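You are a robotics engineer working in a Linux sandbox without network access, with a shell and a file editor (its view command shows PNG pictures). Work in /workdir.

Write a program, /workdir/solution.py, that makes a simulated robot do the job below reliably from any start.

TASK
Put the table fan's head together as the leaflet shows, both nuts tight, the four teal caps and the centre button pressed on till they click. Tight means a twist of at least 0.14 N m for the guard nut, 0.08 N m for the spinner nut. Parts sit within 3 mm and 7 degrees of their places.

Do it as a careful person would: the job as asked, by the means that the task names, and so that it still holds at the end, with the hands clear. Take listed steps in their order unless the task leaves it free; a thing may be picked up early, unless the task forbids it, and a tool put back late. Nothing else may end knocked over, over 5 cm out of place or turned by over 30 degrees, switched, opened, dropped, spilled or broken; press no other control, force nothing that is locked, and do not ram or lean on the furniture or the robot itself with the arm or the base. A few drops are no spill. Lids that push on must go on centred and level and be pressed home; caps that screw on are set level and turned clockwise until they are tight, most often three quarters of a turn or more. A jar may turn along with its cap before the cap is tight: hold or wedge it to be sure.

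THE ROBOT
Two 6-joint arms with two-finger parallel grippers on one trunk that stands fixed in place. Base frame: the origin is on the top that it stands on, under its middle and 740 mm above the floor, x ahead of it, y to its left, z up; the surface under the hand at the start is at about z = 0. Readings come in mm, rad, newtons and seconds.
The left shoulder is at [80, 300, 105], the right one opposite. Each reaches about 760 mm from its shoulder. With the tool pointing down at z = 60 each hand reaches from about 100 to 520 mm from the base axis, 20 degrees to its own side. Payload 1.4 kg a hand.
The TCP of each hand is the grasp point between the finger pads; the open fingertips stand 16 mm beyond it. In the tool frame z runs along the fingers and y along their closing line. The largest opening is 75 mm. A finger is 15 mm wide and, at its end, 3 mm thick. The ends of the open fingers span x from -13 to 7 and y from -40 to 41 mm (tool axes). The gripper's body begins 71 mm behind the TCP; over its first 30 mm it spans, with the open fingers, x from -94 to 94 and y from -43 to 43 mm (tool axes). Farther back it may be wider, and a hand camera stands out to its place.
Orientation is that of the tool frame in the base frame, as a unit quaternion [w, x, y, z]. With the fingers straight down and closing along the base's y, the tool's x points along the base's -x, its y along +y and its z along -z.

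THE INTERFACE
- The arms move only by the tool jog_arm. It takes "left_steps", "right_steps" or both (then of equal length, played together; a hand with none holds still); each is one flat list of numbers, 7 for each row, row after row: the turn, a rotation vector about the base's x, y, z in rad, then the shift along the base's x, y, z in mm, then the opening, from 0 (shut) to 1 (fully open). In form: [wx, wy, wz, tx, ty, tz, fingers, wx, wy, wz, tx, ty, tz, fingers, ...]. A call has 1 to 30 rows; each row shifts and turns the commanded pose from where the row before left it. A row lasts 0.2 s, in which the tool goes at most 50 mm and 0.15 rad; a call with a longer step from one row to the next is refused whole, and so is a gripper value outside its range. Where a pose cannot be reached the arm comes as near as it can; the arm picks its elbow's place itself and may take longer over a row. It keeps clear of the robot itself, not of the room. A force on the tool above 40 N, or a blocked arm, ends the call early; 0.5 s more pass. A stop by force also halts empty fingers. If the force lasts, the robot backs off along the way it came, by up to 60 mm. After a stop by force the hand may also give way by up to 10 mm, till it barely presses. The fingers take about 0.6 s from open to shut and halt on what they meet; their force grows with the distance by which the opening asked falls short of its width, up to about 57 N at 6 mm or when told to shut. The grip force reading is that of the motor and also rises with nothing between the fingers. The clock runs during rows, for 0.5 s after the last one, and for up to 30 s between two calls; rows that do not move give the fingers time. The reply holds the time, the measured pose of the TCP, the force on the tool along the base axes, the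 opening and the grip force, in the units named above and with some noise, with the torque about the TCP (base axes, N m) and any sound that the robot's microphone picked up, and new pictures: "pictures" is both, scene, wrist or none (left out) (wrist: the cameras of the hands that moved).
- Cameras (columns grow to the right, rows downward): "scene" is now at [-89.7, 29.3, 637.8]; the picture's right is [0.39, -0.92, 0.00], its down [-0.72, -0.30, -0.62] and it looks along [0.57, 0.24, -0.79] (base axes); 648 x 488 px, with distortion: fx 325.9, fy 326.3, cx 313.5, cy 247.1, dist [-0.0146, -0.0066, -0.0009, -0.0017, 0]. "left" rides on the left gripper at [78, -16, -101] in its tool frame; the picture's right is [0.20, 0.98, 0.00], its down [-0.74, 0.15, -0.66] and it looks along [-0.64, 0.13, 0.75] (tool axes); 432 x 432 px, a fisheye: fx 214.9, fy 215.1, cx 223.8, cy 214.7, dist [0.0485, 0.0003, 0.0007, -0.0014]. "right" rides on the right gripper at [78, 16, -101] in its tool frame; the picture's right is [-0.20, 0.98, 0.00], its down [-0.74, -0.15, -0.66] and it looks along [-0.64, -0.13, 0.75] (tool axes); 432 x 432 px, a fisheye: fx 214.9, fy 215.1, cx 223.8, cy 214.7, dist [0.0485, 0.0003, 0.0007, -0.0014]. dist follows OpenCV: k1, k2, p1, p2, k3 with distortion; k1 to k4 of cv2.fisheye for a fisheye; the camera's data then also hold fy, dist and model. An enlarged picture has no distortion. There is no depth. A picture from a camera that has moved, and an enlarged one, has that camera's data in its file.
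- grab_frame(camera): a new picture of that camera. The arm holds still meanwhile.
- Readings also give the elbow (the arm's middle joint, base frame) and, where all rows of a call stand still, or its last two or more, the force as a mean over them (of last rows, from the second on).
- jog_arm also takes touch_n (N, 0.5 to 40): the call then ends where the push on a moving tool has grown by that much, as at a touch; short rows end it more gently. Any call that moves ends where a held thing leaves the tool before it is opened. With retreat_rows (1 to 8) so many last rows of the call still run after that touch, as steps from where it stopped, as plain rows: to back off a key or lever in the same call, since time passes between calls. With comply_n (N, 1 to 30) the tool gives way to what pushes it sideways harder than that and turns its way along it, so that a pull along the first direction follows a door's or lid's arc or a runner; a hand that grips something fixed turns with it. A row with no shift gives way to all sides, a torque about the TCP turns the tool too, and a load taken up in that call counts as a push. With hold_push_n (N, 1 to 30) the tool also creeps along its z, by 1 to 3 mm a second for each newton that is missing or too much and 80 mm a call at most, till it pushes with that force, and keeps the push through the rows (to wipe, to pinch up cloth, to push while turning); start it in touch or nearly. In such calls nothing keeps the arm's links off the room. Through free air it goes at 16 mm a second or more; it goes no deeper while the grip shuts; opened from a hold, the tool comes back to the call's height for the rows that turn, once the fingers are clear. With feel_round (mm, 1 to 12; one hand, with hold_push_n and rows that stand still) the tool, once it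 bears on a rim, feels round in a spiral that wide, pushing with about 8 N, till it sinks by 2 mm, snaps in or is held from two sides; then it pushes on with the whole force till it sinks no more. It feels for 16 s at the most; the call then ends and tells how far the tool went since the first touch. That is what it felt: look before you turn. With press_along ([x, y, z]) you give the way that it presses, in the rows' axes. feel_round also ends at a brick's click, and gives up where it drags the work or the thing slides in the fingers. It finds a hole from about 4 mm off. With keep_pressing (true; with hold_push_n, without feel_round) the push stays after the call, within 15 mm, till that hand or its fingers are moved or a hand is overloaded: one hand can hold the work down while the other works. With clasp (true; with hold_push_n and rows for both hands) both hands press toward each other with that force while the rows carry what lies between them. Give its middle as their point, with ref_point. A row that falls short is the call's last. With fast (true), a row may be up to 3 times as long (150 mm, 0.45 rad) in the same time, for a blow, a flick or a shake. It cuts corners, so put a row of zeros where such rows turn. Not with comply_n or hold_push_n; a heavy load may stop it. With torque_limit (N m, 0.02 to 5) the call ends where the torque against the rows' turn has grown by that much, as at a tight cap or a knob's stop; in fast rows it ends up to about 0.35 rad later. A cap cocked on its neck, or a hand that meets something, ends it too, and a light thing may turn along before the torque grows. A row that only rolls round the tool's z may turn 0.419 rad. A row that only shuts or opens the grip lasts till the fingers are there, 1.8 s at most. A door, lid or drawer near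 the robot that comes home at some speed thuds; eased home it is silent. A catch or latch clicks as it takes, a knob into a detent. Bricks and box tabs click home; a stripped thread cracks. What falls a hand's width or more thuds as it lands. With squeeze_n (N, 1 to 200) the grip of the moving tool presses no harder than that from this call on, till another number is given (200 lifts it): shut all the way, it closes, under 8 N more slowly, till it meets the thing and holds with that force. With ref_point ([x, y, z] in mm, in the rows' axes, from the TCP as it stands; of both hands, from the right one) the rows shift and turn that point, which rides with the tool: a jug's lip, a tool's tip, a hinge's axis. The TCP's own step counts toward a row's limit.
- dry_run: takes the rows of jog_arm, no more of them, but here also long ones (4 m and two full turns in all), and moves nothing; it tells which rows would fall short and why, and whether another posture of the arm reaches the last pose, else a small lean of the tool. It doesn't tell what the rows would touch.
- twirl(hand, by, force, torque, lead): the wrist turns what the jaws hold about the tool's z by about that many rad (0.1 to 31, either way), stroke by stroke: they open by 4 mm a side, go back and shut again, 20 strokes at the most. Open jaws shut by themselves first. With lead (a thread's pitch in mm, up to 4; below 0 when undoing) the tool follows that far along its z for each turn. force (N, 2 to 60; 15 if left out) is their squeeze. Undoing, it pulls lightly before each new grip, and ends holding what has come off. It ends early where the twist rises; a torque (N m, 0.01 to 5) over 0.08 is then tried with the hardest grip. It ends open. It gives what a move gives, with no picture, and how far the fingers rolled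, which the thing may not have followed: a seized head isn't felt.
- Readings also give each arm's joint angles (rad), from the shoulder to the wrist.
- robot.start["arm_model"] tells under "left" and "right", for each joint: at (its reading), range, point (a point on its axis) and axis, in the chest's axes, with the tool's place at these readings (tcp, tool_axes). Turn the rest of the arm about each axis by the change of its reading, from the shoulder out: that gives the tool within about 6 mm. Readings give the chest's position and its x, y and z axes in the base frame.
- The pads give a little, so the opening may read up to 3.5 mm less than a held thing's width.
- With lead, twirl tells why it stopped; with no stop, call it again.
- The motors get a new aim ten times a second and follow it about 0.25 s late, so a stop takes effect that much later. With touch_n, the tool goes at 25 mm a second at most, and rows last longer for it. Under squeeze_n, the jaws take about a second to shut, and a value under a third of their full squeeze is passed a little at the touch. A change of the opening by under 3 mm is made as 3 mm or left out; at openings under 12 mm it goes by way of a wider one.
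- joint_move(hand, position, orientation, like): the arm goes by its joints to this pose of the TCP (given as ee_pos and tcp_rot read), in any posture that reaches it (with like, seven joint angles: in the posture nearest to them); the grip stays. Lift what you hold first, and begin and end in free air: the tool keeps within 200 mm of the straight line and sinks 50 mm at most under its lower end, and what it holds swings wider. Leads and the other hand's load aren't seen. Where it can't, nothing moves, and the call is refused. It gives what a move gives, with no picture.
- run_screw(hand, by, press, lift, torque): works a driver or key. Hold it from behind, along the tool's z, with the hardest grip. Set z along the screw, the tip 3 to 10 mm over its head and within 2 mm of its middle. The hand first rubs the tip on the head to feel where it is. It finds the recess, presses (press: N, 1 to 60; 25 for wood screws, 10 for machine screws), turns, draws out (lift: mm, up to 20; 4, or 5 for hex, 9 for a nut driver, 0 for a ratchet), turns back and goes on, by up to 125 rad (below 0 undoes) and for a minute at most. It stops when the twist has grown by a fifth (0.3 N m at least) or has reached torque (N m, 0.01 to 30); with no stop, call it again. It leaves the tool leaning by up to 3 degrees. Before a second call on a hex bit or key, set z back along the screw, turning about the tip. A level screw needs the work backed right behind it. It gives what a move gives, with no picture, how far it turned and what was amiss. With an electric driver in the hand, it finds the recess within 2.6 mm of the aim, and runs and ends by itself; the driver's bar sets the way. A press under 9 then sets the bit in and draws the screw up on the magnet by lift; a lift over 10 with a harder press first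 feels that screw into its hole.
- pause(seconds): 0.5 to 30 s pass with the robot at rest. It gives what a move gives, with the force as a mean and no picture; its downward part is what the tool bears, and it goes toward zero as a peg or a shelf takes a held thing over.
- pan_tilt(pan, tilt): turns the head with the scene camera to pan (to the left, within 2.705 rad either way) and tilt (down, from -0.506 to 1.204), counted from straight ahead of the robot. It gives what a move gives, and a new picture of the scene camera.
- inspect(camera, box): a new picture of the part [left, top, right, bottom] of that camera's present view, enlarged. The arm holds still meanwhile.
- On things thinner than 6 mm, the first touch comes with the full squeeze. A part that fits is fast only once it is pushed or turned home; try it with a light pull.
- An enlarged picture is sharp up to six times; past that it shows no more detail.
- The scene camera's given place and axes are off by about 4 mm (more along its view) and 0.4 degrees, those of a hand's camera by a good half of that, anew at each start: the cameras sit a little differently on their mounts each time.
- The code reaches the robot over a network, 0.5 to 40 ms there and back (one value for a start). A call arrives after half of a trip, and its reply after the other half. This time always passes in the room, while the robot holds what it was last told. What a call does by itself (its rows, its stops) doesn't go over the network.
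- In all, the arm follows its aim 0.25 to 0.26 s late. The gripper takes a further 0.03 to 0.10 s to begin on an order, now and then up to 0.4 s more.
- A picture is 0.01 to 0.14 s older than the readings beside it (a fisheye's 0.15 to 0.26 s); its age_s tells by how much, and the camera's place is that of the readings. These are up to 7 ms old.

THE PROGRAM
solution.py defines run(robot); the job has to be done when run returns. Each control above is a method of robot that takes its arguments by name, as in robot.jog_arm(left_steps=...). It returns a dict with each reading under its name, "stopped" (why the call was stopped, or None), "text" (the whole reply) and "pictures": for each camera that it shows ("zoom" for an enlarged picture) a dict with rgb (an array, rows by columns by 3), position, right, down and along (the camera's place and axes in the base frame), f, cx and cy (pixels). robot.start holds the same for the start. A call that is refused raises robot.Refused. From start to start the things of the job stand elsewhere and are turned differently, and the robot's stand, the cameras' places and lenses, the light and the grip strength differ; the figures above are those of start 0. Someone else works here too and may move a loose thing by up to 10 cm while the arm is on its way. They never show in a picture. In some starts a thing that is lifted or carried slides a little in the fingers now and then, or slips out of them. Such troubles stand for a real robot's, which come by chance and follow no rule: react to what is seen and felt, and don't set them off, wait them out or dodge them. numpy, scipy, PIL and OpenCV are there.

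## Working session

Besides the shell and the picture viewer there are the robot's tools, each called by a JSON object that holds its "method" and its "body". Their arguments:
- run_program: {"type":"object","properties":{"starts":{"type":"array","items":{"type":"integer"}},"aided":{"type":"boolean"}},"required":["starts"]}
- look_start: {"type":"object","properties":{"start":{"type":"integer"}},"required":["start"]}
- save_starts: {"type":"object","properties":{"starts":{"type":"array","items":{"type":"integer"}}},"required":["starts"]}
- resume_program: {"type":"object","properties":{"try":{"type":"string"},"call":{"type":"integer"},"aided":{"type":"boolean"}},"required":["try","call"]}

Start 0 reads:
t: 0.0
left_ee_pos: [397.4, 296.5, 125.9]
left_tcp_rot: [-0.012, 0.0, 1.0, -0.003]
left_force: [-0.4, -0.1, 0.0]
left_moment: [0.01, 0.0, 0.03]
left_gripper_width: 75.0
left_gripper_force: 0.0
left_joint angles: [0.007, 0.456, 0.0, 1.264, 1.447, 1.566, 0.005]
left_elbow: [196.2, 299.1, 342.1]
right_ee_pos: [307.0, -297.4, 126.2]
right_tcp_rot: [-0.007, -0.003, 1.0, 0.002]
right_force: [0.0, 0.3, -0.1]
right_moment: [0.01, 0.01, 0.0]
right_gripper_width: 75.0
right_gripper_force: 0.1
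right_joint angles: [0.007, 0.086, 0.0, 1.735, 1.337, 1.567, 0.002]
right_elbow: [103.0, -300.1, 368.0]
chest position: [0.0, -0.1, 104.8]
chest axes: [[1.0, 0.0, 0.0], [0.0, 1.0, 0.0], [0.0, 0.0, 1.0]]
head pan, tilt: [0.396, 0.902]
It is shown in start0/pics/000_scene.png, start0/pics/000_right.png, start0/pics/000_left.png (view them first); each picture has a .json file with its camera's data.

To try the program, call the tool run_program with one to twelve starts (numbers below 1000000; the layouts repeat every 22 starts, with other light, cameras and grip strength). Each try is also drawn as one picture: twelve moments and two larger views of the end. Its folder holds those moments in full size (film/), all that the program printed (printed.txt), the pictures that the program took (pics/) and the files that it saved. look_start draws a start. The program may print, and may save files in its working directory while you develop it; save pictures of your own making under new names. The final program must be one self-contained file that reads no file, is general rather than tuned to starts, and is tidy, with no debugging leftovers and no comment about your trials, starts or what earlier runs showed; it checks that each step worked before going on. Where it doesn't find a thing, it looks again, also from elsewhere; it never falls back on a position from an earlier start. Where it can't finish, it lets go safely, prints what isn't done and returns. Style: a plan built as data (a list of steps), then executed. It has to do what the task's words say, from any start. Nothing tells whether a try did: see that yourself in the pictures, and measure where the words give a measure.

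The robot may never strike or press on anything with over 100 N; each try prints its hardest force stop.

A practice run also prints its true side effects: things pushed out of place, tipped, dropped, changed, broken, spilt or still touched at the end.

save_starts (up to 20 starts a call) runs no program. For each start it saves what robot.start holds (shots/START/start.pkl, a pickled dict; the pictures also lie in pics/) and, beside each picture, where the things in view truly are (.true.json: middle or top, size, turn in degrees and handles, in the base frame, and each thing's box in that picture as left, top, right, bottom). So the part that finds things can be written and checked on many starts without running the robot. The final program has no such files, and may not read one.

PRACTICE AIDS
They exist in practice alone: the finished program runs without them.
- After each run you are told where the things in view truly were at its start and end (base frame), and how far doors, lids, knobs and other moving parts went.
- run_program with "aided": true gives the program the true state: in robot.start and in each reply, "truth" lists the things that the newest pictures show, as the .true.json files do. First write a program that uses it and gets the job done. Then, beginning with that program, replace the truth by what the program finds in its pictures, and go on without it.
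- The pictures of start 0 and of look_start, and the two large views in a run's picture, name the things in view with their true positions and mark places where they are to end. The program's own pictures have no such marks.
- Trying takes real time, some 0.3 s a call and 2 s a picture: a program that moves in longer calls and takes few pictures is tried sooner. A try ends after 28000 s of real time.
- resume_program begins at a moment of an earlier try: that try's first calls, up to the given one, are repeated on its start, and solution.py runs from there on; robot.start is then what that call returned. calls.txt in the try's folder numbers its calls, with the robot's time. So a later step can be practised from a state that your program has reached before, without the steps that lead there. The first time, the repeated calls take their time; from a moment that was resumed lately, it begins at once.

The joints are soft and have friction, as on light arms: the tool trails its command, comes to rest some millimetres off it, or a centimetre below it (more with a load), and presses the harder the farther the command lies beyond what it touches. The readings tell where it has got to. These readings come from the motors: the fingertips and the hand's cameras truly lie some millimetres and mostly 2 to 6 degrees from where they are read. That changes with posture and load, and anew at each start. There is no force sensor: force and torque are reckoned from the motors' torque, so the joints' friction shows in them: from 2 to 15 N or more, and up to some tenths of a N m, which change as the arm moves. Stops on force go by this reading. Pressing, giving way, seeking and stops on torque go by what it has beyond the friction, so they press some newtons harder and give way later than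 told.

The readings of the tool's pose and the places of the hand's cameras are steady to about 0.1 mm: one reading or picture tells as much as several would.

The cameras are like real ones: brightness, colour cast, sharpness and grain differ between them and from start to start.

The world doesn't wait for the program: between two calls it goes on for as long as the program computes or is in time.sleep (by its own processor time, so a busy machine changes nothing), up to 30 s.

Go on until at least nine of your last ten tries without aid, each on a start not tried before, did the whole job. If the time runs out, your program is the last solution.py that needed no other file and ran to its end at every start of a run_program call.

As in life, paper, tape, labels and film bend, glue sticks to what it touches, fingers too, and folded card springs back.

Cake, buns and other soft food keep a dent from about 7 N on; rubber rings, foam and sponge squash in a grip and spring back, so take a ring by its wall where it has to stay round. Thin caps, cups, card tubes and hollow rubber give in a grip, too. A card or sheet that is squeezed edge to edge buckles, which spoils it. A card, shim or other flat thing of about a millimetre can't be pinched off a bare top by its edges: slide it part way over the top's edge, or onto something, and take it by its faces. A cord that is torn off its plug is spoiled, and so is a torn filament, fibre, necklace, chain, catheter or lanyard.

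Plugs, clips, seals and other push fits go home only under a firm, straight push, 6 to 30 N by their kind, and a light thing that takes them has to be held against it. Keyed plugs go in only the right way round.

```bash
cd /workdir; ls -laR . | head -60; cat start0/pics/*.json; nproc; free -g
```

```text
.:
total 16
drwxr-xr-x  4 agent agent 4096 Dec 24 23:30 .
drwxr-xr-x 22 root  root  4096 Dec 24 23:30 ..
drwxr-xr-x  2 agent agent 4096 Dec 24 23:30 pics
drwxr-xr-x  3 agent agent 4096 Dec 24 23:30 start0

./pics:
total 8
drwxr-xr-x 2 agent agent 4096 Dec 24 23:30 .
drwxr-xr-x 4 agent agent 4096 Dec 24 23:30 ..

./start0:
total 12
drwxr-xr-x 3 agent agent 4096 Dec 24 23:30 .
drwxr-xr-x 4 agent agent 4096 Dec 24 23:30 ..
drwxr-xr-x 2 agent agent 4096 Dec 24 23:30 pics

./start0/pics:
total 996
drwxr-xr-x 2 agent agent   4096 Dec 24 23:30 .
drwxr-xr-x 3 agent agent   4096 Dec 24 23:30 ..
-rw-r--r-- 1 agent agent    271 Jan  1  1970 000_left.json
-rw-r--r-- 1 agent agent 307800 Jan  1  1970 000_left.png
-rw-r--r-- 1 agent agent    271 Jan  1  1970 000_right.json
-rw-r--r-- 1 agent agent 197811 Jan  1  1970 000_right.png
-rw-r--r-- 1 agent agent    275 Jan  1  1970 000_scene.json
-rw-r--r-- 1 agent agent 483585 Jan  1  1970 000_scene.png
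{"position": [322.5, 281.4, 227.7], "right": [-0.2022, 0.9793, 0.0006], "down": [0.7546, 0.1554, 0.6375], "along": [0.6242, 0.1294, -0.7705], "f": 214.9, "cx": 223.8, "cy": 214.7, "fy": 215.1, "dist": [0.0485, 0.0003, 0.0007, -0.0014], "model": "fisheye", "age_s": 0.155}{"position": [230.5, -281.4, 228.2], "right": [0.197, 0.9804, 0.0019], "down": [0.7494, -0.1518, 0.6443], "along": [0.632, -0.1256, -0.7648], "f": 214.9, "cx": 223.8, "cy": 214.7, "fy": 215.1, "dist": [0.0485, 0.0003, 0.0007, -0.0014], "model": "fisheye", "age_s": 0.163}{"position": [-89.7, 29.3, 637.8], "right": [0.3854, -0.9228, 0.0], "down": [-0.7245, -0.3026, -0.6194], "along": [0.5715, 0.2387, -0.7851], "f": 325.9, "cx": 313.5, "cy": 247.1, "fy": 326.3, "dist": [-0.0146, -0.0066, -0.0009, -0.0017, 0], "model": "radial", "age_s": 0.028}2
               total        used        free      shared  buff/cache   available
Mem:               3           0           3           0           0           3
Swap:              0           0           0
```

View /workdir/start0/pics/000_scene.png

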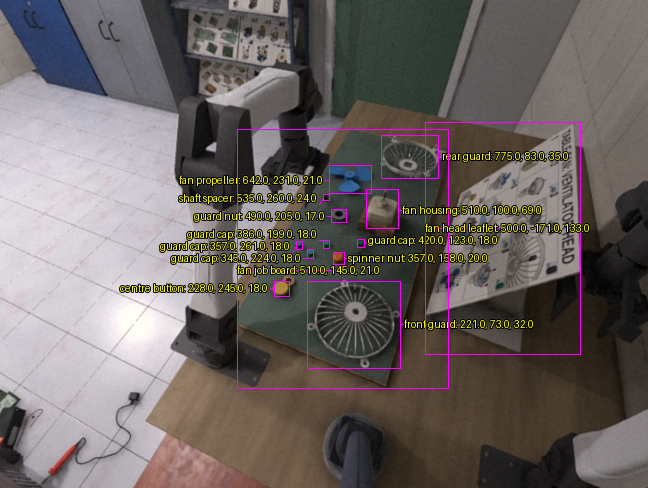

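View /workdir/start0/pics/000_right.png

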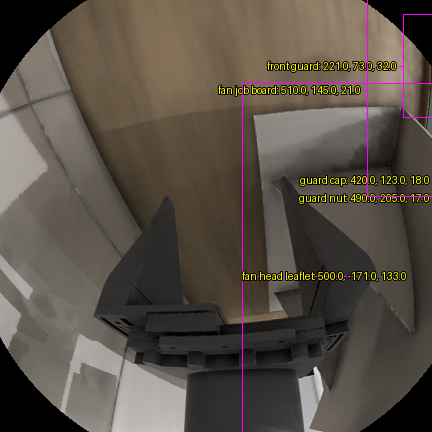

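View /workdir/start0/pics/000_left.png

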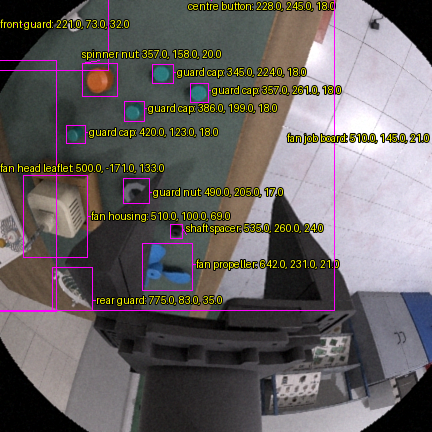

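{"method": "save_starts", "body": {"starts": [0,1,2,3,4,5,6,7,8,9,10,11,12,13,14,15,16,17,18,19]}}

```text
shots/0: start.pkl, pics/000_scene.true.json, pics/000_right.true.json, pics/000_left.true.json
shots/1: start.pkl, pics/000_scene.true.json, pics/000_right.true.json, pics/000_left.true.json
shots/2: start.pkl, pics/000_scene.true.json, pics/000_right.true.json, pics/000_left.true.json
shots/3: start.pkl, pics/000_scene.true.json, pics/000_right.true.json, pics/000_left.true.json
shots/4: start.pkl, pics/000_scene.true.json, pics/000_right.true.json, pics/000_left.true.json
shots/5: start.pkl, pics/000_scene.true.json, pics/000_right.true.json, pics/000_left.true.json
shots/6: start.pkl, pics/000_scene.true.json, pics/000_right.true.json, pics/000_left.true.json
shots/7: start.pkl, pics/000_scene.true.json, pics/000_right.true.json, pics/000_left.true.json
shots/8: start.pkl, pics/000_scene.true.json, pics/000_right.true.json, pics/000_left.true.json
shots/9: start.pkl, pics/000_scene.true.json, pics/000_right.true.json, pics/000_left.true.json
shots/10: start.pkl, pics/000_scene.true.json, pics/000_right.true.json, pics/000_left.true.json
shots/11: start.pkl, pics/000_scene.true.json, pics/000_right.true.json, pics/000_left.true.json
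shots/12: start.pkl, pics/000_scene.true.json, pics/000_right.true.json, pics/000_left.true.json
shots/13: start.pkl, pics/000_scene.true.json, pics/000_right.true.json, pics/000_left.true.json
shots/14: start.pkl, pics/000_scene.true.json, pics/000_right.true.json, pics/000_left.true.json
shots/15: start.pkl, pics/000_scene.true.json, pics/000_right.true.json, pics/000_left.true.json
shots/16: start.pkl, pics/000_scene.true.json, pics/000_right.true.json, pics/000_left.true.json
shots/17: start.pkl, pics/000_scene.true.json, pics/000_right.true.json, pics/000_left.true.json
shots/18: start.pkl, pics/000_scene.true.json, pics/000_right.true.json, pics/000_left.true.json
shots/19: start.pkl, pics/000_scene.true.json, pics/000_right.true.json, pics/000_left.true.json
```

```bash
cd /workdir; ls -R shots | head -30; cat shots/0/pics/*scene.true.json; python3 -c "
import pickle
d=pickle.load(open('shots/0/start.pkl','rb'))
for k,v in d.items():
    if k!='pictures': print(k,':',v)
print({k:{a:(b if a!='rgb' else b.shape) for a,b in v.items()} for k,v in d['pictures'].items()})
"; python3 -V; pip list 2>/dev/null
```

```text
shots:
0
1
10
11
12
13
14
15
16
17
18
19
2
3
4
5
6
7
8
9

shots/0:
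pics
start.pkl

shots/0/pics:
000_left.json
000_left.png
000_left.true.json
{"time_s": 0.0, "things": [{"name": "rear guard", "centre": [775.0, 83.0, 35.0], "size": [164.0, 164.0, 48.0], "yaw": -180.0, "tilt": 0, "foot_top_z": [11.0, 59.0], "box": [381, 135, 438, 178]}, {"name": "shaft spacer", "centre": [535.0, 260.0, 24.0], "size": [15.0, 15.0, 10.0], "yaw": -180.0, "tilt": 0, "foot_top_z": [19.0, 29.0], "box": [323, 194, 329, 200]}, {"name": "fan propeller", "centre": [642.0, 231.0, 21.0], "size": [126.0, 125.0, 20.0], "yaw": 180.0, "tilt": 0, "foot_top_z": [11.0, 31.0], "box": [329, 165, 371, 193]}, {"name": "front guard", "centre": [221.0, 73.0, 32.0], "size": [164.0, 164.0, 42.0], "yaw": 77.0, "tilt": 0, "foot_top_z": [11.0, 53.0], "box": [307, 281, 400, 368]}, {"name": "guard nut", "centre": [490.0, 205.0, 17.0], "size": [40.0, 40.0, 12.0], "yaw": 180.0, "tilt": 0, "foot_top_z": [11.0, 23.0], "box": [331, 209, 346, 222]}, {"name": "spinner nut", "centre": [357.0, 158.0, 20.0], "size": [26.0, 26.0, 17.0], "yaw": -179.0, "tilt": 0, "foot_top_z": [11.0, 28.0], "box": [333, 252, 344, 264]}, {"name": "guard cap", "centre": [386.0, 199.0, 18.0], "size": [15.0, 15.0, 14.0], "yaw": -38.0, "tilt": 0, "foot_top_z": [11.0, 25.0], "box": [323, 240, 329, 248]}, {"name": "guard cap", "centre": [357.0, 261.0, 18.0], "size": [15.0, 15.0, 14.0], "yaw": -67.0, "tilt": 0, "foot_top_z": [11.0, 25.0], "box": [296, 241, 302, 249]}, {"name": "guard cap", "centre": [420.0, 123.0, 18.0], "size": [15.0, 15.0, 14.0], "yaw": 45.0, "tilt": 0, "foot_top_z": [11.0, 25.0], "box": [357, 239, 364, 247]}, {"name": "guard cap", "centre": [345.0, 224.0, 18.0], "size": [15.0, 15.0, 14.0], "yaw": 142.0, "tilt": 0, "foot_top_z": [11.0, 25.0], "box": [307, 249, 313, 258]}, {"name": "centre button", "centre":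 [228.0, 245.0, 18.0], "size": [34.0, 34.0, 14.0], "yaw": 93.0, "tilt": 1, "foot_top_z": [11.0, 26.0], "box": [274, 281, 289, 296]}, {"name": "fan job board", "centre": [510.0, 145.0, 21.0], "size": [780.0, 335.0, 41.0], "yaw": 180.0, "tilt": 0, "foot_top_z": [0.0, 41.0], "box": [237, 129, 448, 388]}, {"name": "fan head leaflet", "centre": [500.0, -171.0, 133.0], "size": [420.0, 193.0, 265.0], "yaw": 177.0, "tilt": 0, "foot_top_z": [0.0, 265.0], "box": [425, 122, 580, 354]}, {"name": "fan housing", "centre": [510.0, 100.0, 69.0], "size": [64.0, 64.0, 115.0], "yaw": 180.0, "tilt": 0, "foot_top_z": [11.0, 126.0], "box": [366, 189, 398, 228]}]}stopped : None
text : t: 0.0
left_ee_pos: [397.4, 296.5, 125.9]
left_tcp_rot: [-0.012, 0.0, 1.0, -0.003]
left_force: [-0.4, -0.1, 0.0]
left_moment: [0.01, 0.0, 0.03]
left_gripper_width: 75.0
left_gripper_force: 0.0
left_joint angles: [0.007, 0.456, 0.0, 1.264, 1.447, 1.566, 0.005]
left_elbow: [196.2, 299.1, 342.1]
right_ee_pos: [307.0, -297.4, 126.2]
right_tcp_rot: [-0.007, -0.003, 1.0, 0.002]
right_force: [0.0, 0.3, -0.1]
right_moment: [0.01, 0.01, 0.0]
right_gripper_width: 75.0
right_gripper_force: 0.1
right_joint angles: [0.007, 0.086, 0.0, 1.735, 1.337, 1.567, 0.002]
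right_elbow: [103.0, -300.1, 368.0]
chest position: [0.0, -0.1, 104.8]
chest axes: [[1.0, 0.0, 0.0], [0.0, 1.0, 0.0], [0.0, 0.0, 1.0]]
head pan, tilt: [0.396, 0.902]
t : 0.0
left_ee_pos : [397.4, 296.5, 125.9]
left_tcp_rot : [-0.012, 0.0, 1.0, -0.003]
left_force : [-0.4, -0.1, 0.0]
left_moment : [0.01, 0.0, 0.03]
left_gripper_width : 75.0
left_gripper_force : 0.0
left_joint angles : [0.007, 0.456, 0.0, 1.264, 1.447, 1.566, 0.005]
left_elbow : [196.2, 299.1, 342.1]
right_ee_pos : [307.0, -297.4, 126.2]
right_tcp_rot : [-0.007, -0.003, 1.0, 0.002]
right_force : [0.0, 0.3, -0.1]
right_moment : [0.01, 0.01, 0.0]
right_gripper_width : 75.0
right_gripper_force : 0.1
right_joint angles : [0.007, 0.086, 0.0, 1.735, 1.337, 1.567, 0.002]
right_elbow : [103.0, -300.1, 368.0]
chest position : [0.0, -0.1, 104.8]
chest axes : [[1.0, 0.0, 0.0], [0.0, 1.0, 0.0], [0.0, 0.0, 1.0]]
head pan, tilt : [0.396, 0.902]
arm_model : {'left': {'at': [0.00646, 0.45483, 0.0, 1.26432, 1.44618, 1.56521, 0.00593], 'range': [[-2.58309, 3.01942], [-1.53589, 2.05949], [0.0, 0.0], [0.03491, 3.05433], [-1.53589, 1.53589], [0.03491, 3.10669], [-2.05949, 2.05949]], 'point': [[60.0, 300.0, -40.9], [80.0, 299.8, 0.0], [80.0, 299.8, 0.0], [196.0, 299.1, 237.2], [447.2, 297.5, 260.3], [484.9, 297.2, 185.4], [444.5, 297.3, 151.0]], 'axis': [[0.0, 0.0, -1.0], [0.0065, 1.0, 0.0], [0.0, 0.0, 0.0], [0.0065, 1.0, 0.0], [0.0065, 1.0, 0.0], [0.9997, -0.0065, -0.0239], [0.0239, 0.0055, 0.9997]], 'slides': [False, False, False, False, False, False, False], 'tcp': [397.4, 296.6, 21.1], 'tool_axes': [[-0.9997, 0.0005, 0.0239], [0.0004, 1.0, -0.0055], [-0.0239, -0.0055, -0.9997]]}, 'right': {'at': [0.00768, 0.08552, 0.0, 1.73433, 1.3364, 1.56661, 0.00087], 'range': [[-2.58309, 3.01942], [-1.53589, 2.05949], [0.0, 0.0], [0.03491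, 3.05433], [-1.53589, 1.53589], [0.03491, 3.10669], [-2.05949, 2.05949]], 'point': [[60.0, -300.0, -40.9], [80.0, -299.8, 0.0], [80.0, -299.8, 0.0], [102.5, -299.6, 263.1], [354.8, -297.7, 260.8], [393.2, -297.4, 186.2], [353.2, -297.6, 151.5]], 'axis': [[0.0, 0.0, 1.0], [-0.0077, 1.0, 0.0], [0.0, 0.0, 0.0], [-0.0077, 1.0, 0.0], [-0.0077, 1.0, 0.0], [-0.9999, -0.0077, 0.0147], [-0.0148, 0.0041, -0.9999]], 'slides': [False, False, False, False, False, False, False], 'tcp': [307.2, -297.4, 21.2], 'tool_axes': [[-0.9999, -0.0067, 0.0147], [-0.0067, 1.0, 0.0042], [-0.0148, 0.0041, -0.9999]]}}
{'scene': {'position': array([-89.7,  29.3, 637.8]), 'right': array([ 0.3854, -0.9228,  0.    ]), 'down': array([-0.7245, -0.3026, -0.6194]), 'along': array([ 0.5715,  0.2387, -0.7851]), 'f': 325.9, 'cx': 313.5, 'cy': 247.1, 'fy': 326.3, 'dist': array([-0.0146, -0.0066, -0.0009, -0.0017,  0.    ]), 'model': 'radial', 'age_s': 0.028, 'rgb': (488, 648, 3)}, 'right': {'position': array([ 230.5, -281.4,  228.2]), 'right': array([0.197 , 0.9804, 0.0019]), 'down': array([ 0.7494, -0.1518,  0.6443]), 'along': array([ 0.632 , -0.1256, -0.7648]), 'f': 214.9, 'cx': 223.8, 'cy': 214.7, 'fy': 215.1, 'dist': array([ 0.0485,  0.0003,  0.0007, -0.0014]), 'model': 'fisheye', 'age_s': 0.163, 'rgb': (432, 432, 3)}, 'left': {'position': array([322.5, 281.4, 227.7]), 'right': array([-2.022e-01,  9.793e-01,  6.000e-04]), 'down': array([0.7546, 0.1554, 0.6375]), 'along': array([ 0.6242,  0.1294, -0.7705]), 'f': 214.9, 'cx': 223.8, 'cy': 214.7, 'fy': 215.1, 'dist': array([ 0.0485,  0.0003,  0.0007, -0.0014]), 'model': 'fisheye', 'age_s': 0.155, 'rgb': (432, 432, 3)}}
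Python 3.13.15
```

```bash
cd /workdir; python3 -c "
import numpy, scipy, cv2, PIL; print(numpy.__version__, scipy.__version__, cv2.__version__, PIL.__version__)
try:
    import matplotlib; print(matplotlib.__version__)
except Exception as e: print(e)
"
python3 - <<'E'
import json,glob
from PIL import Image
for s in range(20):
    d=json.load(open(f'shots/{s}/pics/000_scene.true.json'))
    print(s, ' | '.join(f"{t['name'].replace('guard ','g').replace('fan ','')[:7]} {t['centre'][0]:.0f},{t['centre'][1]:.0f},{t['centre'][2]:.0f} y{t['yaw']:.0f}" for t in d['things']))
ims=[Image.open(f'shots/{s}/pics/000_scene.png') for s in range(12)]
W=Image.new('RGB',(648*3,488*4))
for i,im in enumerate(ims): W.paste(im,((i%3)*648,(i//3)*488))
W.save('pics/m0.png')
E
```

```text
2.3.5 1.16.1 4.12.0 12.3.0
No module named 'matplotlib'
0 rear gu 775,83,35 y-180 | shaft s 535,260,24 y-180 | propell 642,231,21 y180 | front g 221,73,32 y77 | gnut 490,205,17 y180 | spinner 357,158,20 y-179 | gcap 386,199,18 y-38 | gcap 357,261,18 y-67 | gcap 420,123,18 y45 | gcap 345,224,18 y142 | centre  228,245,18 y93 | job boa 510,145,21 y180 | head le 500,-171,133 y177 | housing 510,100,69 y180
1 rear gu 775,83,35 y180 | shaft s 535,260,24 y-180 | propell 642,231,21 y180 | front g 169,112,32 y-5 | spinner 305,200,20 y-125 | gcap 470,265,18 y180 | gcap 414,138,18 y44 | gcap 371,122,18 y-102 | gcap 303,265,18 y44 | centre  227,258,18 y-55 | head le 467,-166,133 y178 | job boa 510,145,21 y180 | housing 510,100,69 y180 | stabili 510,-63,-173 y180
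2 rear gu 775,83,35 y180 | shaft s 535,260,24 y-180 | propell 641,278,21 y159 | front g 260,83,32 y180 | gnut 476,197,17 y100 | spinner 403,124,20 y87 | gcap 323,265,18 y-54 | gcap 473,275,18 y95 | gcap 356,242,18 y107 | gcap 316,203,18 y-9 | centre  234,271,18 y124 | head le 439,-161,133 y-174 | job boa 510,145,21 y180 | housing 510,100,69 y180
3 rear gu 775,83,35 y-180 | shaft s 535,260,24 y-180 | propell 705,248,21 y97 | front g 260,83,32 y180 | gnut 490,205,17 y180 | spinner 380,224,20 y-39 | gcap 410,266,18 y156 | gcap 499,266,18 y-74 | gcap 422,215,18 y1 | gcap 448,269,18 y-170 | centre  281,213,18 y-64 | head le 446,-151,133 y177 | job boa 510,145,21 y-180 | housing 510,100,69 y-180
4 rear gu 775,83,35 y180 | shaft s 535,260,24 y-180 | propell 701,275,21 y123 | front g 192,43,32 y2 | gnut 490,205,17 y-180 | spinner 369,193,20 y-85 | gcap 382,152,18 y-175 | gcap 294,192,18 y151 | gcap 362,100,18 y-174 | gcap 415,249,18 y83 | centre  243,199,18 y-177 | head le 548,-165,133 y173 | job boa 510,145,21 y180 | housing 510,100,69 y-180
5 rear gu 712,89,35 y179 | shaft s 535,260,24 y-180 | propell 695,271,21 y-173 | front g 260,83,32 y180 | gnut 480,187,17 y0 | spinner 298,217,20 y-146 | gcap 372,121,18 y-14 | gcap 346,200,18 y-147 | gcap 340,252,18 y-87 | gcap 410,120,18 y-166 | centre  184,255,18 y-156 | job boa 510,145,21 y-180 | head le 556,-154,133 y178 | housing 510,100,69 y-180
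6 rear gu 775,83,35 y180 | shaft s 535,260,24 y-180 | propell 749,266,21 y60 | front g 169,121,32 y90 | gnut 514,201,17 y144 | spinner 365,194,20 y163 | gcap 308,152,18 y106 | gcap 357,124,18 y21 | gcap 297,255,18 y-133 | gcap 340,265,18 y111 | centre  230,237,18 y171 | head le 463,-170,133 y-178 | job boa 510,145,21 y-180 | housing 510,100,69 y-180
7 rear gu 719,65,35 y177 | shaft s 535,260,24 y-180 | propell 706,267,21 y98 | front g 240,100,32 y96 | gnut 527,200,17 y-105 | spinner 439,224,20 y45 | gcap 384,165,18 y158 | gcap 337,262,18 y127 | gcap 369,102,18 y175 | gcap 423,128,18 y-38 | centre  238,290,18 y-128 | head le 410,-165,133 y176 | job boa 510,145,21 y-180 | housing 510,100,69 y-180
8 rear gu 677,70,35 y79 | shaft s 535,260,24 y-180 | propell 638,264,21 y-109 | front g 260,83,32 y-180 | gnut 490,205,17 y-180 | spinner 440,175,20 y179 | gcap 294,262,18 y111 | gcap 405,250,18 y29 | gcap 341,211,18 y100 | gcap 377,200,18 y31 | centre  228,256,18 y-70 | head le 480,-165,133 y180 | job boa 510,145,21 y-180 | housing 510,100,69 y-180
9 rear gu 775,83,35 y-180 | shaft s 535,260,24 y-180 | propell 698,261,21 y-177 | front g 195,96,32 y-180 | gnut 490,205,17 y-180 | spinner 572,271,20 y82 | gcap 332,105,18 y138 | gcap 422,265,18 y-180 | gcap 389,126,18 y109 | gcap 425,214,18 y-121 | centre  228,294,18 y-113 | head le 484,-181,133 y175 | job boa 510,145,21 y-180 | housing 510,100,69 y-180 | stabili 510,-63,-173 y180
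10 rear gu 775,83,35 y-180 | shaft s 535,260,24 y-180 | propell 642,231,21 y180 | front g 260,83,32 y180 | gnut 452,202,17 y73 | spinner 411,139,20 y-56 | gcap 315,271,18 y-15 | gcap 462,271,18 y-35 | gcap 351,269,18 y-169 | gcap 324,197,18 y125 | centre  212,230,18 y52 | head le 509,-158,133 y176 | job boa 510,145,21 y180 | housing 510,100,69 y180
11 rear gu 775,83,35 y180 | shaft s 535,260,24 y-180 | propell 648,269,21 y-46 | front g 192,114,32 y-98 | gnut 490,205,17 y180 | spinner 395,148,20 y75 | gcap 349,181,18 y-100 | gcap 377,246,18 y19 | gcap 411,98,18 y-95 | gcap 303,246,18 y-177 | centre  246,303,18 y-172 | head le 475,-176,133 y176 | job boa 510,145,21 y-180 | housing 510,100,69 y-180 | stabili 510,-63,-173 y180
12 rear gu 775,83,35 y180 | shaft s 535,260,24 y-180 | propell 645,258,21 y86 | front g 162,99,32 y-176 | gnut 503,183,17 y16 | spinner 321,97,20 y57 | gcap 371,211,18 y66 | gcap 345,150,18 y-128 | gcap 405,101,18 y-74 | gcap 380,138,18 y158 | centre  263,300,18 y-84 | head le 487,-181,133 y173 | job boa 510,145,21 y180 | housing 510,100,69 y-180 | stabili 510,-63,-173 y180
13 rear gu 775,83,35 y-180 | shaft s 535,260,24 y-180 | propell 690,264,21 y69 | front g 206,107,32 y10 | gnut 490,205,17 y-180 | spinner 412,105,20 y128 | gcap 346,128,18 y123 | gcap 356,231,18 y-31 | gcap 416,161,18 y77 | gcap 424,265,18 y7 | centre  206,321,13 y158 | job boa 510,145,21 y-180 | housing 510,100,69 y-180 | head le 584,-146,133 y-179
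14 rear gu 775,83,35 y180 | shaft s 535,260,24 y-180 | propell 642,231,21 y180 | front g 289,111,32 y-168 | gnut 519,205,17 y-178 | spinner 423,133,20 y27 | gcap 385,253,18 y-20 | gcap 435,175,18 y-64 | gcap 305,237,18 y3 | gcap 434,224,18 y157 | centre  161,91,18 y-2 | job boa 510,145,21 y180 | housing 510,100,69 y180 | head le 583,-147,133 y-177
15 rear gu 775,83,35 y180 | shaft s 535,260,24 y-180 | propell 663,278,21 y108 | front g 205,77,32 y-176 | gnut 490,205,17 y180 | spinner 376,202,20 y-164 | gcap 334,205,18 y-54 | gcap 302,197,18 y-75 | gcap 322,261,18 y15 | gcap 427,270,18 y-34 | head le 505,-176,133 y-179 | job boa 510,145,21 y-180 | housing 510,100,69 y-180
16 rear gu 775,83,35 y-180 | shaft s 535,260,24 y-180 | propell 642,231,21 y180 | front g 260,83,32 y-180 | gnut 490,205,17 y-180 | spinner 428,155,20 y-10 | gcap 404,245,18 y62 | gcap 306,254,18 y-122 | gcap 472,267,18 y171 | gcap 323,205,18 y-139 | centre  251,212,18 y-177 | job boa 510,145,21 y180 | housing 510,100,69 y180 | head le 585,-163,133 y-177
17 rear gu 775,83,35 y-180 | shaft s 535,260,24 y-180 | propell 642,231,21 y180 | front g 260,83,32 y180 | gnut 537,187,17 y147 | spinner 398,246,20 y-119 | gcap 365,123,18 y-166 | gcap 409,169,18 y-158 | gcap 346,192,18 y-31 | gcap 309,239,18 y151 | centre  192,208,18 y130 | head le 529,-183,133 y178 | job boa 510,145,21 y180 | housing 510,100,69 y180
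18 rear gu 676,76,35 y-177 | shaft s 535,260,24 y-180 | propell 693,269,21 y-89 | front g 181,108,32 y170 | gnut 490,205,17 y180 | spinner 367,167,20 y132 | gcap 366,267,18 y90 | gcap 381,214,18 y148 | gcap 327,218,18 y170 | gcap 369,99,18 y-123 | centre  234,277,18 y89 | head le 515,-165,133 y176 | job boa 510,145,21 y-180 | housing 510,100,69 y-180
19 rear gu 775,83,35 y180 | shaft s 535,260,24 y-180 | propell 651,251,21 y-86 | front g 260,83,32 y180 | gnut 460,219,17 y80 | spinner 633,106,20 y-104 | gcap 373,148,18 y-161 | gcap 408,136,18 y118 | gcap 374,111,18 y-93 | gcap 400,184,18 y-99 | centre  239,305,18 y162 | head le 472,-177,133 y176 | job boa 510,145,21 y-180 | housing 510,100,69 y-180
```

View /workdir/pics/m0.png

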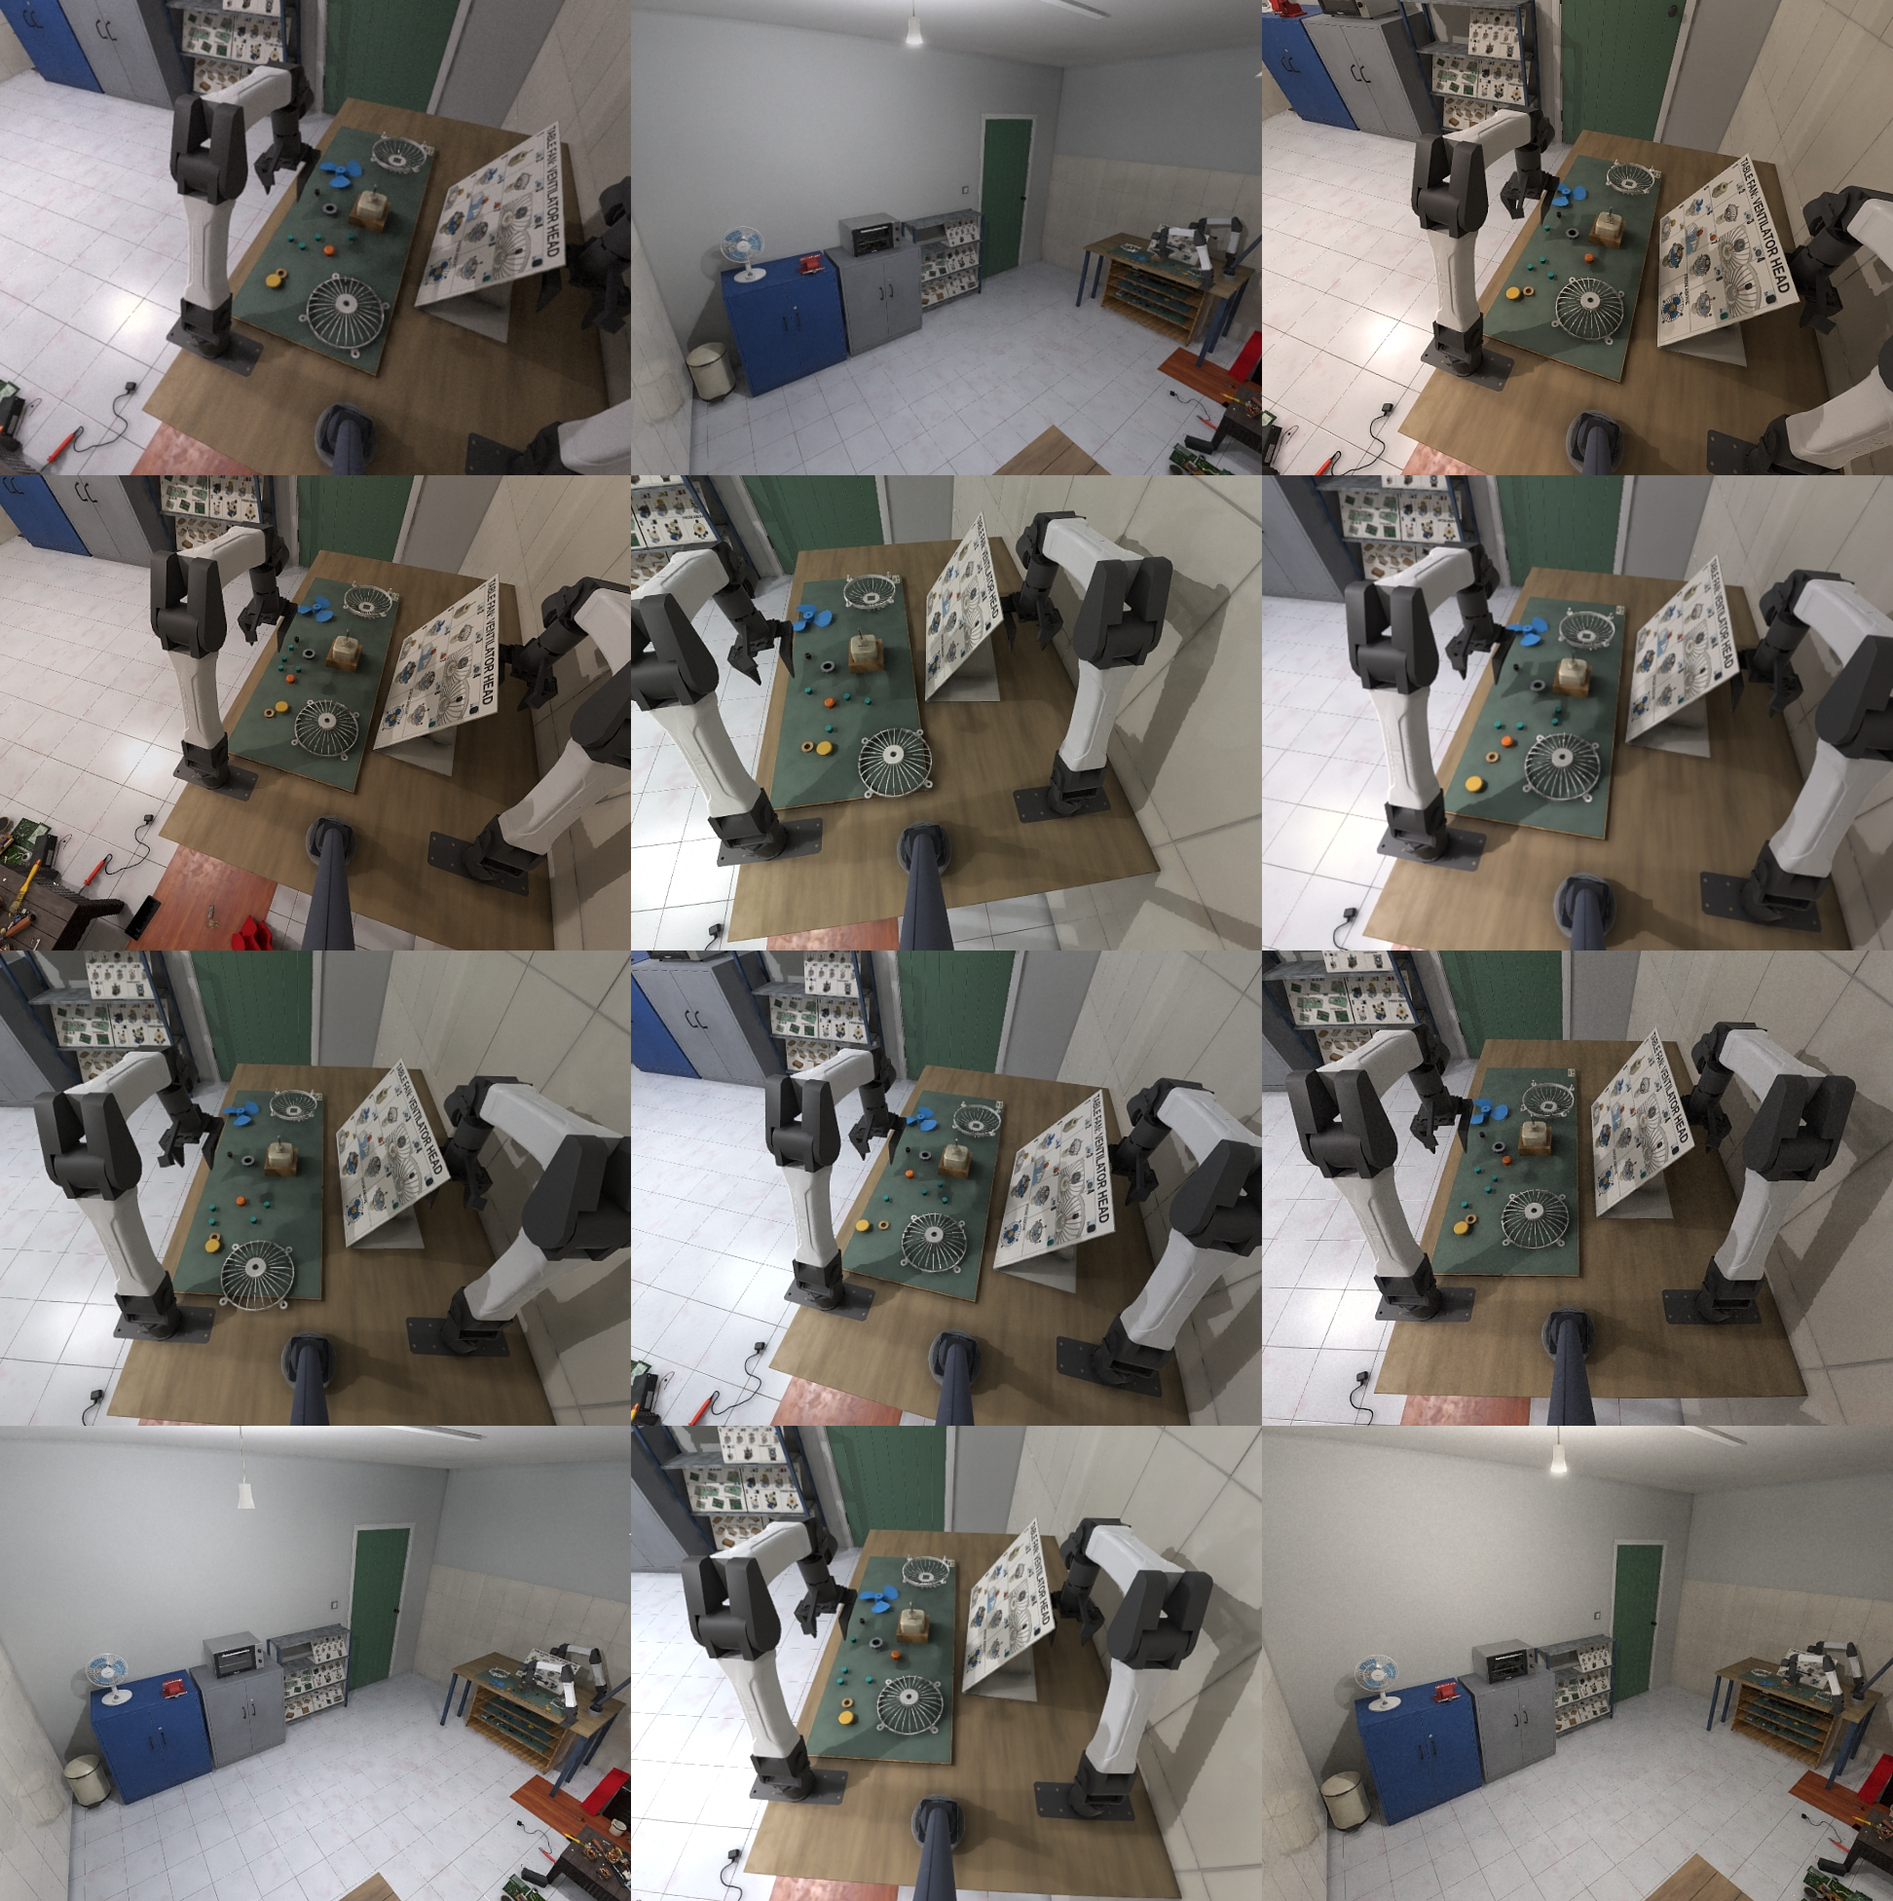

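```bash
cd /workdir; python3 - <<'E'
import json,glob,pickle
for s in range(20):
    d=pickle.load(open(f'shots/{s}/start.pkl','rb'))
    p=d['pictures']['scene']
    print(s,p['position'],p['along'],p['f'],p['rgb'].shape,d.get('head pan, tilt'),d['left_ee_pos'],d['right_ee_pos'],list(d['pictures']), d['pictures']['left']['f'], d['pictures']['left']['dist'],d['pictures']['left']['rgb'].shape)
d=pickle.load(open(f'shots/1/start.pkl','rb'))
print(d['text'])
print(open('shots/1/pics/000_scene.true.json').read())
E
```

```text
0 [-89.7  29.3 637.8] [ 0.5715  0.2387 -0.7851] 325.9 (488, 648, 3) [0.396, 0.902] [397.4, 296.5, 125.9] [307.0, -297.4, 126.2] ['scene', 'right', 'left'] 214.9 [ 0.0485  0.0003  0.0007 -0.0014] (432, 432, 3)
1 [-486.7 3333.5 1231.6] [ 0.7694 -0.5285 -0.3587] 318.3 (488, 648, 3) None [397.6, 297.0, 119.2] [305.7, -297.5, 125.7] ['scene', 'right', 'left'] 214.9 [ 0.0485  0.0003  0.0007 -0.0014] (432, 432, 3)
2 [-85.   25.1 642.1] [ 0.6274  0.2103 -0.7498] 298.5 (488, 648, 3) [0.323, 0.848] [398.8, 297.5, 123.1] [306.5, -297.3, 125.2] ['scene', 'right', 'left'] 214.9 [ 0.0485  0.0003  0.0007 -0.0014] (432, 432, 3)
3 [-93.6  21.3 630.1] [ 0.5065  0.1626 -0.8468] 283.7 (488, 648, 3) [0.311, 1.011] [395.8, 297.3, 118.2] [396.6, -299.2, 123.2] ['scene', 'right', 'left'] 214.9 [ 0.0485  0.0003  0.0007 -0.0014] (432, 432, 3)
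4 [-90.9  -9.7 629.9] [ 0.5268 -0.0736 -0.8468] 311.4 (488, 648, 3) [-0.14, 1.011] [397.5, 296.7, 105.6] [396.6, -297.2, 122.3] ['scene', 'right', 'left'] 214.9 [ 0.0485  0.0003  0.0007 -0.0014] (432, 432, 3)
5 [-85.2  12.5 637.4] [ 0.6061  0.1018 -0.7888] 333.3 (488, 648, 3) [0.166, 0.909] [398.3, 296.8, 115.5] [397.7, -297.3, 121.5] ['scene', 'right', 'left'] 214.9 [ 0.0485  0.0003  0.0007 -0.0014] (432, 432, 3)
6 [-83.4   3.7 638.5] [ 0.6254  0.0301 -0.7798] 294.7 (488, 648, 3) [0.049, 0.894] [399.5, 297.1, 123.9] [306.1, -297.5, 126.0] ['scene', 'right', 'left'] 214.9 [ 0.0485  0.0003  0.0007 -0.0014] (432, 432, 3)
7 [-85.7  17.7 638.2] [ 0.6067  0.1443 -0.7817] 283.9 (488, 648, 3) [0.234, 0.897] [397.1, 296.9, 113.7] [398.0, -296.9, 120.9] ['scene', 'right', 'left'] 214.9 [ 0.0485  0.0003  0.0007 -0.0014] (432, 432, 3)
8 [-87.6   1.  633.2] [ 0.5684  0.0078 -0.8227] 297.4 (488, 648, 3) [0.014, 0.967] [396.3, 296.7, 115.4] [399.8, -298.0, 122.4] ['scene', 'right', 'left'] 214.9 [ 0.0485  0.0003  0.0007 -0.0014] (432, 432, 3)
9 [-499.5 3106.3 1529.3] [ 0.7516 -0.4592 -0.4735] 319.0 (488, 648, 3) None [397.4, 297.3, 109.3] [398.3, -296.9, 120.2] ['scene', 'right', 'left'] 214.9 [ 0.0485  0.0003  0.0007 -0.0014] (432, 432, 3)
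10 [-85.3   4.7 636.2] [ 0.6003  0.0375 -0.7989] 293.2 (488, 648, 3) [0.063, 0.925] [396.4, 297.2, 110.9] [398.1, -296.5, 118.6] ['scene', 'right', 'left'] 214.9 [ 0.0485  0.0003  0.0007 -0.0014] (432, 432, 3)
11 [-424.2 3371.7 1248. ] [ 0.756 -0.54  -0.37 ] 314.6 (488, 648, 3) None [397.5, 296.9, 108.2] [398.2, -297.9, 121.1] ['scene', 'right', 'left'] 214.9 [ 0.0485  0.0003  0.0007 -0.0014] (432, 432, 3)
12 [-357.7 3261.4 1554.4] [ 0.7159 -0.4975 -0.4899] 324.6 (488, 648, 3) None [397.8, 296.9, 107.6] [397.7, -299.3, 119.1] ['scene', 'right', 'left'] 214.9 [ 0.0485  0.0003  0.0007 -0.0014] (432, 432, 3)
13 [-96.7  36.  633.7] [ 0.4991  0.2844 -0.8186] 282.4 (488, 648, 3) [0.518, 0.958] [397.5, 296.8, 113.0] [398.0, -297.4, 119.5] ['scene', 'right', 'left'] 214.9 [ 0.0485  0.0003  0.0007 -0.0014] (432, 432, 3)
14 [-79.3 -12.4 646.3] [ 0.6911 -0.1059 -0.715 ] 280.4 (488, 648, 3) [-0.152, 0.796] [395.8, 297.4, 117.6] [396.2, -297.0, 123.0] ['scene', 'right', 'left'] 214.9 [ 0.0485  0.0003  0.0007 -0.0014] (432, 432, 3)
15 [-539.8 3041.1 1526.7] [ 0.7601 -0.4337 -0.484 ] 322.6 (488, 648, 3) None [397.1, 297.0, 124.5] [399.3, -299.0, 127.9] ['scene', 'right', 'left'] 214.9 [ 0.0485  0.0003  0.0007 -0.0014] (432, 432, 3)
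16 [-83.6  28.  645.6] [ 0.6518  0.2384 -0.72  ] 309.0 (488, 648, 3) [0.351, 0.805] [394.6, 297.2, 113.0] [397.9, -299.4, 119.3] ['scene', 'right', 'left'] 214.9 [ 0.0485  0.0003  0.0007 -0.0014] (432, 432, 3)
17 [-87.4  21.  637. ] [ 0.587   0.1701 -0.7915] 286.1 (488, 648, 3) [0.283, 0.913] [396.8, 296.8, 113.8] [398.7, -299.4, 121.1] ['scene', 'right', 'left'] 214.9 [ 0.0485  0.0003  0.0007 -0.0014] (432, 432, 3)
18 [-90.   29.9 637.8] [ 0.5696  0.2427 -0.7853] 341.5 (488, 648, 3) [0.403, 0.902] [397.7, 296.6, 114.4] [396.7, -297.3, 121.7] ['scene', 'right', 'left'] 214.9 [ 0.0485  0.0003  0.0007 -0.0014] (432, 432, 3)
19 [-89.3  29.5 638.6] [ 0.5778  0.2414 -0.7796] 279.8 (488, 648, 3) [0.396, 0.894] [398.0, 296.6, 106.1] [398.3, -297.2, 120.3] ['scene', 'right', 'left'] 214.9 [ 0.0485  0.0003  0.0007 -0.0014] (432, 432, 3)
t: 0.0
left_ee_pos: [397.6, 297.0, 119.2]
left_tcp_rot: [-0.01, 0.0, 1.0, -0.002]
left_force: [0.4, -0.3, 0.8]
left_moment: [0.0, 0.02, 0.02]
left_gripper_width: 75.1
left_gripper_force: 0.0
left_joint angles: [0.005, 0.449, 0.0, 1.3, 1.412, 1.567, 0.005]
left_elbow: [195.1, 298.9, 343.0]
right_ee_pos: [305.7, -297.5, 125.7]
right_tcp_rot: [-0.012, 0.0, 1.0, 0.001]
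right_force: [0.1, 0.4, -0.3]
right_moment: [0.0, 0.02, 0.0]
right_gripper_width: 75.1
right_gripper_force: 0.1
right_joint angles: [0.007, 0.087, 0.0, 1.735, 1.342, 1.569, 0.009]
right_elbow: [103.0, -299.9, 368.1]
chest position: [-0.1, -0.1, 105.0]
chest axes: [[1.0, 0.0, 0.0], [0.0, 1.0, 0.0], [0.0, 0.0, 1.0]]
{"time_s": 0.0, "things": [{"name": "rear guard", "centre": [775.0, 83.0, 35.0], "size": [164.0, 164.0, 48.0], "yaw": 180.0, "tilt": 0, "foot_top_z": [11.0, 59.0], "box": [503, 249, 524, 259]}, {"name": "shaft spacer", "centre": [535.0, 260.0, 24.0], "size": [15.0, 15.0, 10.0], "yaw": -180.0, "tilt": 0, "foot_top_z": [19.0, 29.0]}, {"name": "fan propeller", "centre": [642.0, 231.0, 21.0], "size": [126.0, 125.0, 20.0], "yaw": 180.0, "tilt": 0, "foot_top_z": [11.0, 31.0], "box": [513, 261, 528, 267]}, {"name": "front guard", "centre": [169.0, 112.0, 32.0], "size": [164.0, 164.0, 42.0], "yaw": -5.0, "tilt": 0, "foot_top_z": [11.0, 53.0], "box": [571, 274, 589, 285]}, {"name": "spinner nut", "centre": [305.0, 200.0, 20.0], "size": [26.0, 26.0, 17.0], "yaw": -125.0, "tilt": 0, "foot_top_z": [11.0, 28.0]}, {"name": "guard cap", "centre": [470.0, 265.0, 18.0], "size": [15.0, 15.0, 14.0], "yaw": 180.0, "tilt": 0, "foot_top_z": [11.0, 25.0]}, {"name": "guard cap", "centre": [414.0, 138.0, 18.0], "size": [15.0, 15.0, 14.0], "yaw": 44.0, "tilt": 0, "foot_top_z": [11.0, 25.0]}, {"name": "guard cap", "centre": [371.0, 122.0, 18.0], "size": [15.0, 15.0, 14.0], "yaw": -102.0, "tilt": 0, "foot_top_z": [11.0, 25.0]}, {"name": "guard cap", "centre": [303.0, 265.0, 18.0], "size": [15.0, 15.0, 14.0], "yaw": 44.0, "tilt": 0, "foot_top_z": [11.0, 25.0]}, {"name": "centre button", "centre": [227.0, 258.0, 18.0], "size": [34.0, 34.0, 14.0], "yaw": -55.0, "tilt": 0, "foot_top_z": [11.0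, 26.0]}, {"name": "fan head leaflet", "centre": [467.0, -166.0, 133.0], "size": [420.0, 193.0, 265.0], "yaw": 178.0, "tilt": 0, "foot_top_z": [0.0, 265.0], "box": [530, 229, 594, 273]}, {"name": "fan job board", "centre": [510.0, 145.0, 21.0], "size": [780.0, 335.0, 41.0], "yaw": 180.0, "tilt": 0, "foot_top_z": [0.0, 41.0], "box": [488, 251, 588, 291]}, {"name": "fan housing", "centre": [510.0, 100.0, 69.0], "size": [64.0, 64.0, 115.0], "yaw": 180.0, "tilt": 0, "foot_top_z": [11.0, 126.0]}, {"name": "stabiliser job board", "centre": [510.0, -63.0, -173.0], "size": [660.0, 300.0, 21.0], "yaw": 180.0, "tilt": 0, "foot_top_z": [-184.0, -163.0], "box": [501, 270, 581, 300]}]}
```

{"method": "look_start", "body": {"start": 1}}

```text
t: 0.0
left_ee_pos: [397.6, 297.0, 119.2]
left_tcp_rot: [-0.01, 0.0, 1.0, -0.002]
left_force: [0.4, -0.3, 0.8]
left_moment: [0.0, 0.02, 0.02]
left_gripper_width: 75.1
left_gripper_force: 0.0
left_joint angles: [0.005, 0.449, 0.0, 1.3, 1.412, 1.567, 0.005]
left_elbow: [195.1, 298.9, 343.0]
right_ee_pos: [305.7, -297.5, 125.7]
right_tcp_rot: [-0.012, 0.0, 1.0, 0.001]
right_force: [0.1, 0.4, -0.3]
right_moment: [0.0, 0.02, 0.0]
right_gripper_width: 75.1
right_gripper_force: 0.1
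right_joint angles: [0.007, 0.087, 0.0, 1.735, 1.342, 1.569, 0.009]
right_elbow: [103.0, -299.9, 368.1]
chest position: [-0.1, -0.1, 105.0]
chest axes: [[1.0, 0.0, 0.0], [0.0, 1.0, 0.0], [0.0, 0.0, 1.0]]
pictures: runs/002_start1/pics/000_scene.png, runs/002_start1/pics/000_right.png, runs/002_start1/pics/000_left.png
```

```bash
cd /workdir; cat > solution.py <<'E'
import numpy as np
from scipy.spatial.transform import Rotation as R
def run(robot):
    r=robot.inspect(camera="scene", box=[420,120,590,355])
    print(r["text"]); print({k:(v if k!='rgb' else v.shape) for k,v in r["pictures"]["zoom"].items()})
    r=robot.inspect(camera="scene", box=[350,175,415,245])
    r=robot.inspect(camera="scene", box=[370,125,450,190])
    r=robot.inspect(camera="scene", box=[300,275,405,375])
    r=robot.inspect(camera="scene", box=[310,155,380,225])
    r=robot.inspect(camera="scene", box=[265,230,370,300])
    # camera of left hand looking at the leaflet
    def Q(q): return R.from_quat([q[1],q[2],q[3],q[0]])
    fwd=np.array([0,-0.75,-0.66])
    Rt=R.from_euler('z',-90,degrees=True)*R.from_quat([0,1,0,0])
    q=Rt.as_quat(); q=[q[3],q[0],q[1],q[2]]
    r=robot.jog_arm(left_steps=[0,0,0,0,0,30,1]*3)
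    r=robot.joint_move(hand="left",position=[480,60,220],orientation=q)
    print(r["text"])
    r=robot.grab_frame(camera="left")
    print(r["text"])
    print({k:(v if k!='rgb' else v.shape) for k,v in r["pictures"]["left"].items()})
    r=robot.inspect(camera="left", box=[100,100,330,330])
    print({k:(v if k!='rgb' else v.shape) for k,v in r["pictures"]["zoom"].items()})
E
```

```text
(no output)
```

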